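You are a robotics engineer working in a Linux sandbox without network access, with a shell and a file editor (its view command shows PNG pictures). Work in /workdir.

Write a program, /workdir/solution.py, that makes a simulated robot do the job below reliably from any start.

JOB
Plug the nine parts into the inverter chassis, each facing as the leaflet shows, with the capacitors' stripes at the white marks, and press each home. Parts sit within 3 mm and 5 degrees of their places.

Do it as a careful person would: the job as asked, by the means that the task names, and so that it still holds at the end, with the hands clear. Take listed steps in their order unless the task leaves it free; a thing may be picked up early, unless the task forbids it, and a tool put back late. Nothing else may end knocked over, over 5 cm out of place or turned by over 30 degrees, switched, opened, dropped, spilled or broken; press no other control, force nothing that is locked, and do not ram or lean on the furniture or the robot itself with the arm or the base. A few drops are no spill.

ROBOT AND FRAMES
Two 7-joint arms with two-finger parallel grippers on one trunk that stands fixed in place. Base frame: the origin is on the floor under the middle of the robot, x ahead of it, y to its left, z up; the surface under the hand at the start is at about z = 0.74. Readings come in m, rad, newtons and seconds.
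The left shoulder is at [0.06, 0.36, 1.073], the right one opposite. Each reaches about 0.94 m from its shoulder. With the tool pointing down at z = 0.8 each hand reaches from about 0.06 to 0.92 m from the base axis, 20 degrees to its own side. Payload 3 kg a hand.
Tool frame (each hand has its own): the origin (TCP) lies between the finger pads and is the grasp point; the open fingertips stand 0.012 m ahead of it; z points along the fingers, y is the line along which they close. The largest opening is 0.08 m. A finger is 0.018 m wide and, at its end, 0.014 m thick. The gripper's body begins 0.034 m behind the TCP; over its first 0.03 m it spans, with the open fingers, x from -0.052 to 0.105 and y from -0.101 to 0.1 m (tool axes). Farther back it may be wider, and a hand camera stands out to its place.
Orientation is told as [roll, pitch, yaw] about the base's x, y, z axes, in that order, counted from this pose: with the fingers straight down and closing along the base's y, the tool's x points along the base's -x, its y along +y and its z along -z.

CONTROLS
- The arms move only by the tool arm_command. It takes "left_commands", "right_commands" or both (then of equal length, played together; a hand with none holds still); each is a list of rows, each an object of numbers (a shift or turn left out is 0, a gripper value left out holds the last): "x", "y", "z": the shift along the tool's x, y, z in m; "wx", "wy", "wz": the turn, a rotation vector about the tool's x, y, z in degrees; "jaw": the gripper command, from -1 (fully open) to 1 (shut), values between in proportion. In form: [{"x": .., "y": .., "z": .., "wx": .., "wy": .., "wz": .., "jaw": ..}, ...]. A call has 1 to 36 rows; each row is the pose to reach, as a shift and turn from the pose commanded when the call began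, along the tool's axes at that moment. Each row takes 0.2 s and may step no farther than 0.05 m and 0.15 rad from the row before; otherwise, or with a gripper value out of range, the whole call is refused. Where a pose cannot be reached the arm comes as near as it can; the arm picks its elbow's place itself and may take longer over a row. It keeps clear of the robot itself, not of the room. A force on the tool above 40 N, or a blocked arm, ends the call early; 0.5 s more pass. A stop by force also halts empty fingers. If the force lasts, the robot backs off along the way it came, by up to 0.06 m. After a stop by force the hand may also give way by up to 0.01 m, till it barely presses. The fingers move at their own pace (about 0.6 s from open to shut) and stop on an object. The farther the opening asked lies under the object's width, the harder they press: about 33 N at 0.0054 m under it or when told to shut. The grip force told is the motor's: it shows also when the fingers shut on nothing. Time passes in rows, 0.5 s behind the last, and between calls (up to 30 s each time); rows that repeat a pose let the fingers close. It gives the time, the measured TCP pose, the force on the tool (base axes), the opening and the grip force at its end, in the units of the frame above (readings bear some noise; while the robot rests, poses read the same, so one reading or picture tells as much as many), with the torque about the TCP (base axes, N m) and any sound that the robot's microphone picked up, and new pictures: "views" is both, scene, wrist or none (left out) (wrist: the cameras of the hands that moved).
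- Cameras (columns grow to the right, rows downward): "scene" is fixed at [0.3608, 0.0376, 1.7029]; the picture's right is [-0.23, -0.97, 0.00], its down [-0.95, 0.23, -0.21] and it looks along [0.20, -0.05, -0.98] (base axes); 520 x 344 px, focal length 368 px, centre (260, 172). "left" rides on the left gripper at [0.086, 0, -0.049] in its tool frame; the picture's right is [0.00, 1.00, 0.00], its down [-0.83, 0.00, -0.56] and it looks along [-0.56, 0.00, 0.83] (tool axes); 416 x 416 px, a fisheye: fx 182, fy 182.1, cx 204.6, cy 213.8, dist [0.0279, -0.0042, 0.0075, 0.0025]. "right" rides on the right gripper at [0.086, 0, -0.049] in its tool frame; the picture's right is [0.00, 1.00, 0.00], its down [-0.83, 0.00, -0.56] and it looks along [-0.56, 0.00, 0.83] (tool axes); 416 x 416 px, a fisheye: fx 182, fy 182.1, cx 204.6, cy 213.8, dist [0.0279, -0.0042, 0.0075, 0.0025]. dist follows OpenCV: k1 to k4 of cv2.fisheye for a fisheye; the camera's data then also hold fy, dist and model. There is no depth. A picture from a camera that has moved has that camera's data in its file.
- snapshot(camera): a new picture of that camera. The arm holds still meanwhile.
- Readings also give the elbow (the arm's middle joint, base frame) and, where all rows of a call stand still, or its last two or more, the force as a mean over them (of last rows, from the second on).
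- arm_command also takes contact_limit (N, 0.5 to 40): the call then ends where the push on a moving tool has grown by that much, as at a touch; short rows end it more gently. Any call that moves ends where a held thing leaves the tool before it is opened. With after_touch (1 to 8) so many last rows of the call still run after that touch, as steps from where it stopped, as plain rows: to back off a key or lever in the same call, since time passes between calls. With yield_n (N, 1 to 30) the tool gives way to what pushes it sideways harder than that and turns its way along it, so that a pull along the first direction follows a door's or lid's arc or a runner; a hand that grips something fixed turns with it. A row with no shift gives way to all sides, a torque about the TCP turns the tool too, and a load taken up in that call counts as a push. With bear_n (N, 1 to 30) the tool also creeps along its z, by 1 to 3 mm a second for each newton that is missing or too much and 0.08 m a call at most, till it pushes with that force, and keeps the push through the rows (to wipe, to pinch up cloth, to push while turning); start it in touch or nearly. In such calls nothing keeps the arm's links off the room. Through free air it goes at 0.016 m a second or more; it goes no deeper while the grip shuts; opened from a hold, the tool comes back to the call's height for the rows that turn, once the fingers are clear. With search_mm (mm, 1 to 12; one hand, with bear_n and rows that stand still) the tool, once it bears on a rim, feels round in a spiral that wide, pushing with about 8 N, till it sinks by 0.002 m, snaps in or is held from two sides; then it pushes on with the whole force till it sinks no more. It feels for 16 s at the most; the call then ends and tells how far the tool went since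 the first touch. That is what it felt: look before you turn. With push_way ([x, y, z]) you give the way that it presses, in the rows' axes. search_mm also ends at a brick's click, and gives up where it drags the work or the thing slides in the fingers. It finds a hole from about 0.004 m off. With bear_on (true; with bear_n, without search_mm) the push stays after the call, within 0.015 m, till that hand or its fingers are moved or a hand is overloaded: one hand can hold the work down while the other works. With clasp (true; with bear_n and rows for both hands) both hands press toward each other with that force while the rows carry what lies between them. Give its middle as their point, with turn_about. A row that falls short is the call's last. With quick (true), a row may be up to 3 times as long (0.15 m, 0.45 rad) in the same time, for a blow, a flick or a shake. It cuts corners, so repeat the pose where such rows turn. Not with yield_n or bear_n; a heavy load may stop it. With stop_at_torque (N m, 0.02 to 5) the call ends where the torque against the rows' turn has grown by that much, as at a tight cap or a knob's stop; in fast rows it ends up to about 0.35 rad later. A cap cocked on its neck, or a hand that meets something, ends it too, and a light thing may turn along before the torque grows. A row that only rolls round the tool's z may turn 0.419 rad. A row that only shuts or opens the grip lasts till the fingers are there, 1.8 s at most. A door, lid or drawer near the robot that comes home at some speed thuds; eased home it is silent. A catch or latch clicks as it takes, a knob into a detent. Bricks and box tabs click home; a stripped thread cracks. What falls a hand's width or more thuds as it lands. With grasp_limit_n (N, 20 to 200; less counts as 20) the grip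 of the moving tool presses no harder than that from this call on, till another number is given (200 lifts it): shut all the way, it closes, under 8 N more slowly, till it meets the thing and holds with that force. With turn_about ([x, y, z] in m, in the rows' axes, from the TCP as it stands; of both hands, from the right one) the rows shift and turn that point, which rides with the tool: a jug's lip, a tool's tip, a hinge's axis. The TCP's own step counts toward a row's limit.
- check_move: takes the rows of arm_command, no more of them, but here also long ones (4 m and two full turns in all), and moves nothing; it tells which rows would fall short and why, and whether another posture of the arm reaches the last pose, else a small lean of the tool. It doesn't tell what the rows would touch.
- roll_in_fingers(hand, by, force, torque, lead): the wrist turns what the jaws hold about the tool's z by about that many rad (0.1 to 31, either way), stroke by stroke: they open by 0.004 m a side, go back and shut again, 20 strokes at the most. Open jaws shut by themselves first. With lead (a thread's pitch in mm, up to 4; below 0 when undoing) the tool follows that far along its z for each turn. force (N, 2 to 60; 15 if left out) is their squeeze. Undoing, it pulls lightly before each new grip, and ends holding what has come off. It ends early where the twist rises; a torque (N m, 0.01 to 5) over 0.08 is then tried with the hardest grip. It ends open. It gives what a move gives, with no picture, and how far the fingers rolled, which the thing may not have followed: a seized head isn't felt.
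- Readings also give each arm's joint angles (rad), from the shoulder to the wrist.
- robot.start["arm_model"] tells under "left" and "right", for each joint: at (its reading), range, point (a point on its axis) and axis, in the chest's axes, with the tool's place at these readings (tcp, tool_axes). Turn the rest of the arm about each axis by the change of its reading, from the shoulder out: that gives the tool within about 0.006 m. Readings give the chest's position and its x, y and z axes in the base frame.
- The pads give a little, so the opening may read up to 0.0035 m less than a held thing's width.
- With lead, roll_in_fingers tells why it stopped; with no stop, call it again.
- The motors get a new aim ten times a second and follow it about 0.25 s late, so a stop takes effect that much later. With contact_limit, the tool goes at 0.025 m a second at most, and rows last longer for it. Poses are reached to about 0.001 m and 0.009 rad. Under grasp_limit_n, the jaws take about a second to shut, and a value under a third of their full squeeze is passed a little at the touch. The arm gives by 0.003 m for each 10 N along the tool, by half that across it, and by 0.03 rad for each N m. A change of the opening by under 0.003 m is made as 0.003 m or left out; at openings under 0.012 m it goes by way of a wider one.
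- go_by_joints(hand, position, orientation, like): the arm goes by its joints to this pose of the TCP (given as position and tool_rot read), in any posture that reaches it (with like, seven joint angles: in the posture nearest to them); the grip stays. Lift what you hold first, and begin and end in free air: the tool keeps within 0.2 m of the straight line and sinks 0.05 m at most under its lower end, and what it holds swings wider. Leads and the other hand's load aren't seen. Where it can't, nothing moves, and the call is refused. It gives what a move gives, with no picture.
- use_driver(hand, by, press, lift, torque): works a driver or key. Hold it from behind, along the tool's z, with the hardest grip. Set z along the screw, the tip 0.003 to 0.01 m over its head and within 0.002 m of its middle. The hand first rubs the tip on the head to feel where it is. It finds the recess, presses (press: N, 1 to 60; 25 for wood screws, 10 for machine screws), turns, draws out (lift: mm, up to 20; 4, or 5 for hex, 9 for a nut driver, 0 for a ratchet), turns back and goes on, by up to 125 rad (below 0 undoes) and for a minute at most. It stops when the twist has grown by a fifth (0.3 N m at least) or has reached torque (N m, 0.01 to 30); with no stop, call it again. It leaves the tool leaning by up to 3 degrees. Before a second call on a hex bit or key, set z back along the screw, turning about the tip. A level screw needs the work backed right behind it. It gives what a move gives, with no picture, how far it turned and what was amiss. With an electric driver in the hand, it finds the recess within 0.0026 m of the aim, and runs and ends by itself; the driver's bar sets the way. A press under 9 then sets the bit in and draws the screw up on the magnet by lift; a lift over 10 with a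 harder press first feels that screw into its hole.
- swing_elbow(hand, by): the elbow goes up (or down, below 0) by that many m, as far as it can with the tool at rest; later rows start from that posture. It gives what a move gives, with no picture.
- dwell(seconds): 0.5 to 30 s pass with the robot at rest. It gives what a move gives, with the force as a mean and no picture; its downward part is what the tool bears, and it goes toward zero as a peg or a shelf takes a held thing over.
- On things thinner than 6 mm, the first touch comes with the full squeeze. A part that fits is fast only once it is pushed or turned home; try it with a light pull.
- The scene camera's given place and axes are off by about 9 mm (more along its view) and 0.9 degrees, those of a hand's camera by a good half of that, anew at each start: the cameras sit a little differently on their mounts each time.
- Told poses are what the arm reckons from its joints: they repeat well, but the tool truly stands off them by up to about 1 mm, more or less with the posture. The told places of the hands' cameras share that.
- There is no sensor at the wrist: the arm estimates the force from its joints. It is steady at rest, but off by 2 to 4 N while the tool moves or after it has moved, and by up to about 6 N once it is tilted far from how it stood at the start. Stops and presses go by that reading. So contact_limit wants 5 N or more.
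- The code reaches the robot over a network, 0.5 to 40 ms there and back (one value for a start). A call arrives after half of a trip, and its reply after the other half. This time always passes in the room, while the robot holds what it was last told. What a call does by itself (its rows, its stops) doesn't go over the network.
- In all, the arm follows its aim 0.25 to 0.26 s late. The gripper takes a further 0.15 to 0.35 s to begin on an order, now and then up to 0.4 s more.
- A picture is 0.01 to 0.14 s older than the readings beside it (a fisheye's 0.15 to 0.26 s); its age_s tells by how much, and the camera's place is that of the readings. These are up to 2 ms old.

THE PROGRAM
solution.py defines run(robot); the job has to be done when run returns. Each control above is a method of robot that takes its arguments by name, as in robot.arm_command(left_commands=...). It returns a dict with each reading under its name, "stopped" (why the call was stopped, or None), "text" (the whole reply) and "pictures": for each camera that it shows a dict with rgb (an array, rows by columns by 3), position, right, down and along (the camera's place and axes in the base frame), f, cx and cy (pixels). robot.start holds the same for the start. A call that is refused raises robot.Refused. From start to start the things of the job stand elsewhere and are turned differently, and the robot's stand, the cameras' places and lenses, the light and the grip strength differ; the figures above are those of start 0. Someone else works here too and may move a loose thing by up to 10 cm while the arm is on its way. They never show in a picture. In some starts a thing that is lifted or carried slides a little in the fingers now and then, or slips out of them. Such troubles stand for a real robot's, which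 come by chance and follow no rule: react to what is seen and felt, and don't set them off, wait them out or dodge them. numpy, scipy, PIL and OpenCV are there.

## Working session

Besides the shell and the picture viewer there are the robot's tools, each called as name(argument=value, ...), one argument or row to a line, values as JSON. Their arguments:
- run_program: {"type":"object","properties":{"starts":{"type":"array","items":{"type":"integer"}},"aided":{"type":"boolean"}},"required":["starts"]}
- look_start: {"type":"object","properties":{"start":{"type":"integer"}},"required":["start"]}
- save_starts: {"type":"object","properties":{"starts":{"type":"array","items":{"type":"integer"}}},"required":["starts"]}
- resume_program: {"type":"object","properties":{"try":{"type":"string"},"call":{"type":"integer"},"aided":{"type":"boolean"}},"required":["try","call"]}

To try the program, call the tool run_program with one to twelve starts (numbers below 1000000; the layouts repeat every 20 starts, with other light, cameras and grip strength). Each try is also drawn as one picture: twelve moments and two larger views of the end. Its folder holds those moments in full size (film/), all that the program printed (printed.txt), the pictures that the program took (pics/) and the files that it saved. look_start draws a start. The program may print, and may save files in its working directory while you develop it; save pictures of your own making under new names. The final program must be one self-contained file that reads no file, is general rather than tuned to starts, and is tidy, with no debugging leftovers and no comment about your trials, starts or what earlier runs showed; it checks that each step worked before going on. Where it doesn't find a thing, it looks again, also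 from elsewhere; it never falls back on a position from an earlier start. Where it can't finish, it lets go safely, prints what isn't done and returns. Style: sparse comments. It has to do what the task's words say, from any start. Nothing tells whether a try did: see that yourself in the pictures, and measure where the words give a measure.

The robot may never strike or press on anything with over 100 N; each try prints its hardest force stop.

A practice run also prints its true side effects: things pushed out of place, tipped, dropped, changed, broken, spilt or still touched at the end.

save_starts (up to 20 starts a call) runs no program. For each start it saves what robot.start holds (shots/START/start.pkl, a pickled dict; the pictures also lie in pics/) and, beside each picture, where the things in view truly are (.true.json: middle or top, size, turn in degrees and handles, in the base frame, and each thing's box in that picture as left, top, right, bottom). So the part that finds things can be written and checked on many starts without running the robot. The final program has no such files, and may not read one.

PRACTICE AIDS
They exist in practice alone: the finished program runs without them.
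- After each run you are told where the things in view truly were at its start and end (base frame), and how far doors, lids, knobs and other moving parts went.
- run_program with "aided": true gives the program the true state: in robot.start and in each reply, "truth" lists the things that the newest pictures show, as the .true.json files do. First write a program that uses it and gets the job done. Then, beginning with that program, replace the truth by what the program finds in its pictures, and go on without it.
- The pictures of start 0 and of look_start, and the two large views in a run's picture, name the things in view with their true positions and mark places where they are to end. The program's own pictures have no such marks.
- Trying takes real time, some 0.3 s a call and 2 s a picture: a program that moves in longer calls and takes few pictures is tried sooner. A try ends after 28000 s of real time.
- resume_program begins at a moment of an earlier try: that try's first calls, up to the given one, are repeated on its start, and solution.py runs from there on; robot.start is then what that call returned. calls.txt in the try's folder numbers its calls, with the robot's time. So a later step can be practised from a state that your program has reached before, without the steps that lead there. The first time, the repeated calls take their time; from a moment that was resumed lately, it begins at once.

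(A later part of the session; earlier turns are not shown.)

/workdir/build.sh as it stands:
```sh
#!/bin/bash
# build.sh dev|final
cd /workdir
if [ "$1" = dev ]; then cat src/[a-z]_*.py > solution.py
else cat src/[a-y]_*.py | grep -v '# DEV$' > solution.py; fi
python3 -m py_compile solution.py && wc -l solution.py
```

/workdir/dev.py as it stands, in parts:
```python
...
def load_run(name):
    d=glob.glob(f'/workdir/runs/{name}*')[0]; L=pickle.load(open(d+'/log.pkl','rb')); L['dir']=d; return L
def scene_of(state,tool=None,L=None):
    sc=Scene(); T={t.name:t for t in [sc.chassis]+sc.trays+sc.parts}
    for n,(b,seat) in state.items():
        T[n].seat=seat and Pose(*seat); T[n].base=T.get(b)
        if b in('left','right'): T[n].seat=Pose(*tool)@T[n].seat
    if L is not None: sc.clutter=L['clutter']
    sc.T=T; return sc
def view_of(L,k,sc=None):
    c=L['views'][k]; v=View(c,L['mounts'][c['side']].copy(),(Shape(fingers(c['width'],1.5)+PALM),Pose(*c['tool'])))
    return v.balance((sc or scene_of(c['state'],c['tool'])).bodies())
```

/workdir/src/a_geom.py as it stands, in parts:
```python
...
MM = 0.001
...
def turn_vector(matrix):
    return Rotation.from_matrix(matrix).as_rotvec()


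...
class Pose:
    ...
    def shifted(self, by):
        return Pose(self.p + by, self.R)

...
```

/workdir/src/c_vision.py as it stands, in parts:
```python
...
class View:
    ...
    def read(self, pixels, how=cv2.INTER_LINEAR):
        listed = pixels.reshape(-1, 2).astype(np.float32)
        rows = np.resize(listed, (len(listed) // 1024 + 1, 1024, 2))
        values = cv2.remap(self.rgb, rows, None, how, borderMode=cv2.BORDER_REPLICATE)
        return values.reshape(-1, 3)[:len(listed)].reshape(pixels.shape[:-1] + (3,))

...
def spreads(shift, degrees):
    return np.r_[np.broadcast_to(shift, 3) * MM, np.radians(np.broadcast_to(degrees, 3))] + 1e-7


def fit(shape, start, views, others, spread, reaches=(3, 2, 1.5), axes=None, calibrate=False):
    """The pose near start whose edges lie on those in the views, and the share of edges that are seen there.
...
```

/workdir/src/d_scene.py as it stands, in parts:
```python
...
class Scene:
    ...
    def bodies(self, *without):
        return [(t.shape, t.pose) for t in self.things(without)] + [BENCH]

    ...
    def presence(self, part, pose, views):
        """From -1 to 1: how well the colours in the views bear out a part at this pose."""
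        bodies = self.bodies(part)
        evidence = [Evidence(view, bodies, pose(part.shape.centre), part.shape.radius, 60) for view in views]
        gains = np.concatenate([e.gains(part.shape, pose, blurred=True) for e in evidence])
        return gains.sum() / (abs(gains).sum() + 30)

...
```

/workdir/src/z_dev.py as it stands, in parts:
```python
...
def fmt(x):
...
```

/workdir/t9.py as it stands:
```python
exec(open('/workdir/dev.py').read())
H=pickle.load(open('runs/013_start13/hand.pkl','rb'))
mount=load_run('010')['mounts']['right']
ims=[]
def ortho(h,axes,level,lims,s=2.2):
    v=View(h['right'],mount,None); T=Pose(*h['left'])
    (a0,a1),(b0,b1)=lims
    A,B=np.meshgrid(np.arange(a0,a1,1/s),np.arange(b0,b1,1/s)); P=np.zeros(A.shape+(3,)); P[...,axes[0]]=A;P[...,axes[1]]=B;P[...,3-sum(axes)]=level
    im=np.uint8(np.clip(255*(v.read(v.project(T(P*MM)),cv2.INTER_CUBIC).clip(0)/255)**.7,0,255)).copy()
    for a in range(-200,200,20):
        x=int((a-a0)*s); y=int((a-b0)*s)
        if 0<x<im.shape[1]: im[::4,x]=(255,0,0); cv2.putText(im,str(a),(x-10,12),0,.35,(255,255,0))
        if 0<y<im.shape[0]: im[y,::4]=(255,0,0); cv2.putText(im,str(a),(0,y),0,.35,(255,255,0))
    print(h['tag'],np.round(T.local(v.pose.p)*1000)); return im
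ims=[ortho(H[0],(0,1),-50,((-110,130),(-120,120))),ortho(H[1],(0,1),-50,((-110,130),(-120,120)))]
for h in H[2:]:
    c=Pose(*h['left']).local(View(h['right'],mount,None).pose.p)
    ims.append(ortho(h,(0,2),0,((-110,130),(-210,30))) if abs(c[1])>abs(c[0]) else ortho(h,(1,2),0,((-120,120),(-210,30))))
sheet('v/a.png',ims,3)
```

run_program(
  starts=[13],
)

```text
start 13: the program ran to its end; ended at 28 s after 14 calls; force stops 0; side effects: none; picture: runs/013_start13/film.png
truly, at the start (base frame, m): inverter chassis middle [0.599, 0.025, 0.768], turned 24.0 degrees; link capacitor middle [0.64, 0.318, 0.772], turned -90.0 degrees; link capacitor middle [0.64, 0.242, 0.772], turned -90.0 degrees; green terminal block middle [0.593, 0.407, 0.754], turned 128.0 degrees; cartridge fuse middle [0.544, 0.25, 0.76], turned -90.0 degrees; yellow relay middle [0.65, -0.16, 0.767], turned -90.0 degrees; orange terminal block middle [0.65, -0.24, 0.761], turned -90.0 degrees; driver card middle [0.589, -0.16, 0.77], turned -90.0 degrees; driver card middle [0.589, -0.24, 0.77], turned -90.0 degrees; control module middle [0.54, -0.14, 0.757], turned -112.0 degrees; module tray middle [0.59, -0.2, 0.747], turned -90.0 degrees; capacitor tray middle [0.59, 0.28, 0.749], turned -90.0 degrees; yellow banana plug middle [0.772, -0.216, 0.751], turned -90.0 degrees; yellow banana plug middle [0.772, -0.256, 0.751], turned -90.0 degrees; blue banana plug middle [0.772, -0.292, 0.751], turned -90.0 degrees; blue banana plug middle [0.772, -0.332, 0.751], turned -90.0 degrees
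truly, at the end (base frame, m): inverter chassis middle [0.599, 0.025, 0.768], turned 24.0 degrees; link capacitor middle [0.64, 0.318, 0.772], turned -90.0 degrees; link capacitor middle [0.64, 0.242, 0.772], turned -90.0 degrees; green terminal block middle [0.593, 0.407, 0.754], turned 128.0 degrees; cartridge fuse middle [0.544, 0.25, 0.76], turned -90.0 degrees; yellow relay middle [0.65, -0.16, 0.767], turned -90.0 degrees; orange terminal block middle [0.65, -0.24, 0.761], turned -90.0 degrees; driver card middle [0.589, -0.16, 0.77], turned -90.0 degrees; driver card middle [0.589, -0.24, 0.77], turned -90.0 degrees; control module middle [0.54, -0.14, 0.757], turned -112.0 degrees; capacitor tray middle [0.59, 0.28, 0.749], turned -90.0 degrees; module tray middle [0.59, -0.2, 0.747], turned -90.0 degrees; inverter leaflet middle [0.878, 0.045, 0.873], turned -90.0 degrees
```

```bash
cd /workdir && ./build.sh dev && sed -i 's/012_start13/013_start13/' t9.py && python3 t9.py
```

```text
1458 solution.py
front0 [ -0. -38. 301.]
front90 [ 38.  -1. 300.]
side90 [392.  -2. -62.]
side0 [  -3. -391.  -61.]
side-90 [-391.   -0.  -62.]
```

View /workdir/v/a.png

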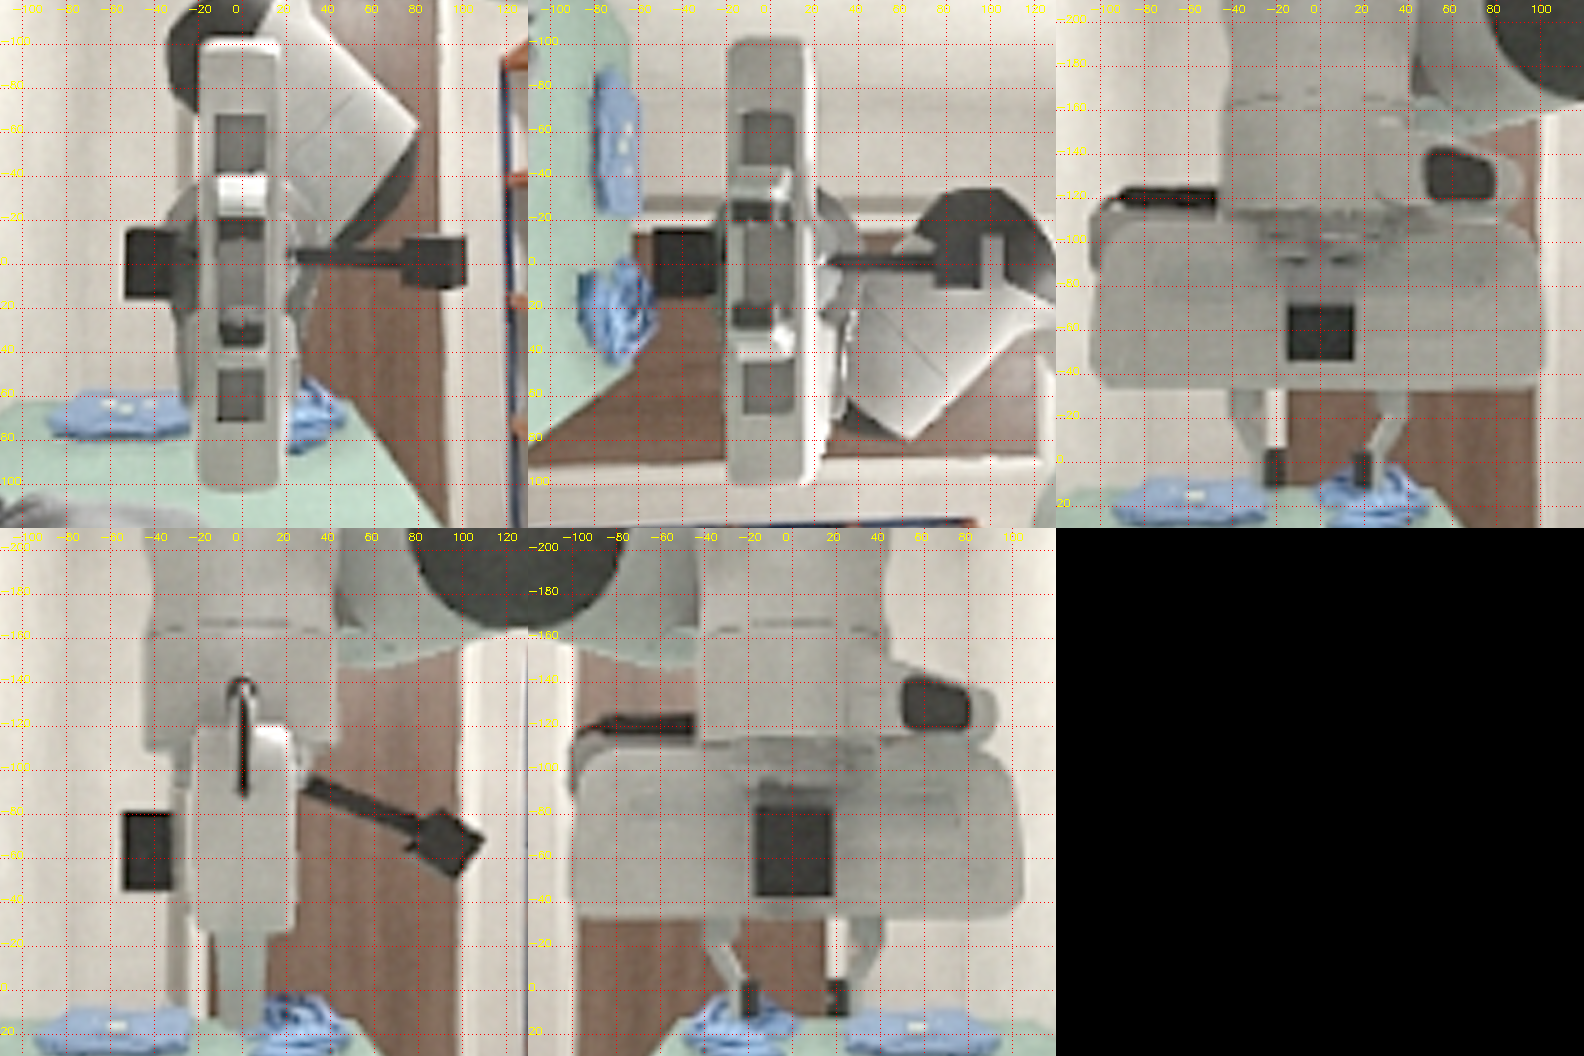

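```bash
cd /workdir
cat > t10.py <<'E'
exec(open('/workdir/dev.py').read())
import re
rng=np.random.default_rng(0); B=[];P=[];Hd=[]
for r in sys.argv[1:]:
    L=load_run(r); lines=open(L['dir']+'/notes.txt').read().splitlines()
    for i,l in enumerate(lines[:-1]):
        w=l.split(); k=int(w[1][1:])
        nxt=lines[i+1].split()[2]
        if w[2]=='track' and nxt=='grip' or w[2]=='held':
            c=L['views'][k]; sc=scene_of(c['state'],c['tool']); v=view_of(L,k,sc)
            name=[n for n in sc.T if n in l][0]; p=sc.T[name]
            base=sc.chassis if w[2]=='held' else p.base
            if base is not None:
                seat=base.seat; row=[]
                for d in(0,4,8,15,40):
                    a=rng.random()*6.28; base.seat=seat.shifted(d*MM*np.array([np.cos(a),np.sin(a),0]))
                    pose,s=fit(base.shape,base.pose,[v],sc.bodies(base),spreads((3,3,.7),(.15,.15,2)),(4,3,2,1.5))
                    if d==0: ref=pose
                    row+=[s,np.linalg.norm(pose.p-ref.p)*1000]
                base.seat=ref; B.append(row)
            if w[2]=='track':
                row=[]; p0=p.pose
                for d in(0,4,8,15,40):
                    a=rng.random()*6.28; st=p0.shifted(d*MM*np.array([np.cos(a),np.sin(a),0]))
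                    pose,s=fit(p.shape,st,[v],sc.bodies(p),spreads((1.5,1.5,.4),(.5,.5,3)),(4,3,2,1.5),np.eye(3))
                    if d==0: ref=pose
                    row+=[s,sc.presence(p,pose,[v]),np.linalg.norm(pose.p-ref.p)*1000]
                P.append((name,row))
            else:
                T=Pose(*c['tool']); pose,s=fit(p.shape,p.pose,[v],sc.bodies(p),spreads((1.2,.5,1.2),(.4,1.5,.4)),(4,3,2,1.5),T.R)
                Hd.append((name,round(s,2),fmt(np.r_[(pose.p-p.pose.p)@T.R,turn_vector(pose.R@p.pose.R.T)@T.R])))
B=np.array(B); print('base right',np.round(np.sort(B[:,0])[:8],2),len(B))
for j,d in enumerate((4,8,15,40)): bad=B[:,3+2*j]>1.5; print(d,'wrong',bad.sum(),np.round(np.sort(B[bad,2+2*j])[::-1][:10],2))
R=np.array([r for n,r in P]); o=np.argsort(R[:,0]+R[:,1])[:8]; print('part right',[(P[i][0][-9:],*np.round(R[i,:2],2).tolist()) for i in o],'min support',np.round(np.sort(R[:,0])[:5],2))
for j,d in enumerate((4,8,15,40)):
    bad=np.flatnonzero(R[:,5+3*j]>2); o=bad[np.argsort(-R[bad,3+3*j]-.5*R[bad,4+3*j])][:6]; print(d,len(bad),[(P[i][0][-5:],*np.round(R[i,3+3*j:6+3*j],2).tolist()) for i in o])
for h in sorted(Hd): print(*h)
E
OMP_NUM_THREADS=1 python3 t10.py 010 011_start24 011_start31 011_start21 | cut -c1-330
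```

```text
base right [0.38 0.4  0.5  0.52 0.54 0.54 0.55 0.55] 77
4 wrong 38 [0.74 0.67 0.67 0.63 0.55 0.54 0.52 0.52 0.52 0.5 ]
8 wrong 77 [0.66 0.6  0.52 0.51 0.51 0.48 0.47 0.46 0.45 0.44]
15 wrong 77 [0.47 0.43 0.38 0.37 0.36 0.36 0.35 0.34 0.32 0.32]
40 wrong 77 [0.7  0.49 0.29 0.28 0.26 0.24 0.24 0.23 0.23 0.22]
part right [('iver card', 0.6, 0.42), ('iver card', 0.64, 0.4), ('iver card', 0.71, 0.35), ('iver card', 0.55, 0.61), ('iver card', 0.79, 0.44), ('fuse', 0.58, 0.72), ('ol module', 0.6, 0.73), ('fuse', 0.65, 0.74)] min support [0.52 0.54 0.55 0.55 0.57]
4 14 [('block', 0.49, 0.91, 3.02), ('fuse', 0.4, 0.8, 3.54), ('block', 0.41, 0.74, 3.66), ('citor', 0.3, 0.92, 2.19), ('odule', 0.32, 0.86, 3.88), (' card', 0.56, 0.33, 5.57)]
8 38 [('fuse', 0.43, 0.85, 11.62), ('fuse', 0.43, 0.84, 11.52), ('fuse', 0.37, 0.94, 11.45), ('relay', 0.35, 0.89, 5.94), ('relay', 0.24, 0.91, 6.74), ('citor', 0.33, 0.73, 5.56)]
15 38 [(' card', 0.46, 0.2, 14.99), (' card', 0.43, 0.06, 12.68), ('citor', 0.11, 0.62, 14.42), ('fuse', 0.28, 0.23, 13.15), ('citor', 0.15, 0.37, 14.18), ('relay', 0.2, 0.27, 16.38)]
40 38 [('citor', 0.11, 0.56, 40.16), ('citor', 0.2, -0.1, 39.56), ('fuse', 0.3, -0.54, 38.07), ('citor', 0.26, -0.52, 39.12), (' card', 0.2, -0.77, 39.78), ('block', 0.04, -0.55, 39.19)]
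control module 0.59 [-0.2 0.2 -0.3 | -0.30 -0.88 0.37]
control module 0.62 [-0.7 0.3 0.4 | -0.05 -0.23 0.14]
control module 0.65 [-0.2 0.4 0.4 | 0.23 -0.40 0.05]
control module 0.66 [-2.0 0.2 0.9 | 0.42 -0.02 -0.22]
control module 0.82 [-2.6 0.2 1.6 | 0.43 -0.51 0.12]
control module 0.92 [-1.7 -0.2 -0.6 | 0.95 0.00 0.11]
control module 0.92 [-2.2 -0.2 2.5 | 0.37 4.86 0.05]
control module 0.93 [-4.1 0.1 3.0 | -0.49 -0.23 -0.19]
first capacitor 0.62 [-0.2 0.9 -0.0 | 0.53 -0.44 0.49]
first capacitor 0.62 [0.4 0.8 -0.3 | 0.51 0.42 0.48]
first capacitor 0.63 [-0.2 1.4 -0.3 | 0.59 -0.77 0.59]
first capacitor 0.63 [0.0 0.6 -1.3 | 0.12 -0.75 0.01]
first capacitor 0.64 [-0.5 1.3 -0.6 | 0.58 -0.43 0.61]
first capacitor 0.66 [-0.3 -0.4 -0.4 | -0.15 -1.04 -0.01]
first capacitor 0.67 [-1.2 0.7 -0.1 | 0.25 -0.92 -0.02]
first driver card 0.56 [0.5 0.2 0.4 | -0.10 1.62 -0.10]
first driver card 0.56 [0.6 0.3 -1.4 | -0.49 -1.07 0.19]
first driver card 0.66 [0.2 -0.0 -0.8 | 0.17 -0.53 0.21]
first driver card 0.77 [-1.1 0.9 -0.5 | -0.30 -1.09 0.21]
first driver card 0.82 [0.0 0.1 -0.1 | -0.20 -0.53 0.10]
fuse 0.54 [-1.5 0.5 1.2 | 0.00 -0.40 -0.02]
fuse 0.76 [-3.2 0.3 2.8 | 0.01 -0.12 0.20]
fuse 0.77 [-1.2 -0.0 0.6 | 0.00 0.29 0.05]
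fuse 0.8 [-1.0 -0.2 0.6 | -0.00 -1.43 0.10]
fuse 0.86 [-2.0 0.5 0.7 | 0.01 0.29 0.26]
green terminal block 0.56 [0.0 0.6 0.0 | 0.12 -0.10 0.00]
green terminal block 0.73 [-0.1 0.4 0.1 | 0.11 0.15 0.01]
green terminal block 0.8 [-0.4 0.5 0.1 | -0.01 1.31 0.11]
green terminal block 0.87 [0.1 0.6 0.4 | 0.10 2.24 0.10]
orange terminal block 0.6 [-1.1 0.2 -0.6 | 0.05 -1.60 -0.03]
orange terminal block 0.79 [-1.2 -0.1 -0.2 | 0.06 -1.03 -0.08]
orange terminal block 0.84 [-0.2 -0.0 -1.1 | 0.15 -0.92 -0.08]
orange terminal block 0.88 [-0.0 0.1 -0.1 | 0.15 -0.34 0.14]
relay 0.73 [-0.4 -0.1 -1.2 | 0.12 -1.24 -0.12]
relay 0.74 [-0.2 -0.3 -0.5 | -0.15 -1.61 0.10]
relay 0.89 [-1.0 0.2 -0.5 | 0.17 -1.84 -0.04]
relay 0.91 [-1.4 0.7 -0.5 | 0.14 -1.39 0.03]
second capacitor 0.61 [-1.4 -0.3 -0.7 | 0.10 -0.88 -0.04]
second capacitor 0.65 [-0.1 0.4 -1.2 | 0.02 -0.78 0.03]
second capacitor 0.66 [-0.1 -0.2 0.2 | -0.16 -0.64 -0.02]
second capacitor 0.68 [-0.9 0.7 -0.3 | 0.48 -0.94 -0.01]
second capacitor 0.85 [-0.6 0.7 -0.3 | -0.57 -0.11 0.05]
second driver card 0.44 [-0.0 0.1 -0.1 | -0.13 0.01 -0.09]
second driver card 0.49 [0.8 0.3 -1.5 | 0.04 -0.98 -0.28]
second driver card 0.69 [-0.2 0.3 -0.6 | 0.18 -1.10 0.26]
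second driver card 0.73 [-0.5 0.0 0.5 | 0.23 -1.10 -0.11]
second driver card 0.81 [-1.3 0.8 -0.7 | -0.26 -1.45 0.12]
second driver card 0.82 [-2.0 0.2 0.7 | -0.38 -0.33 -0.53]
```

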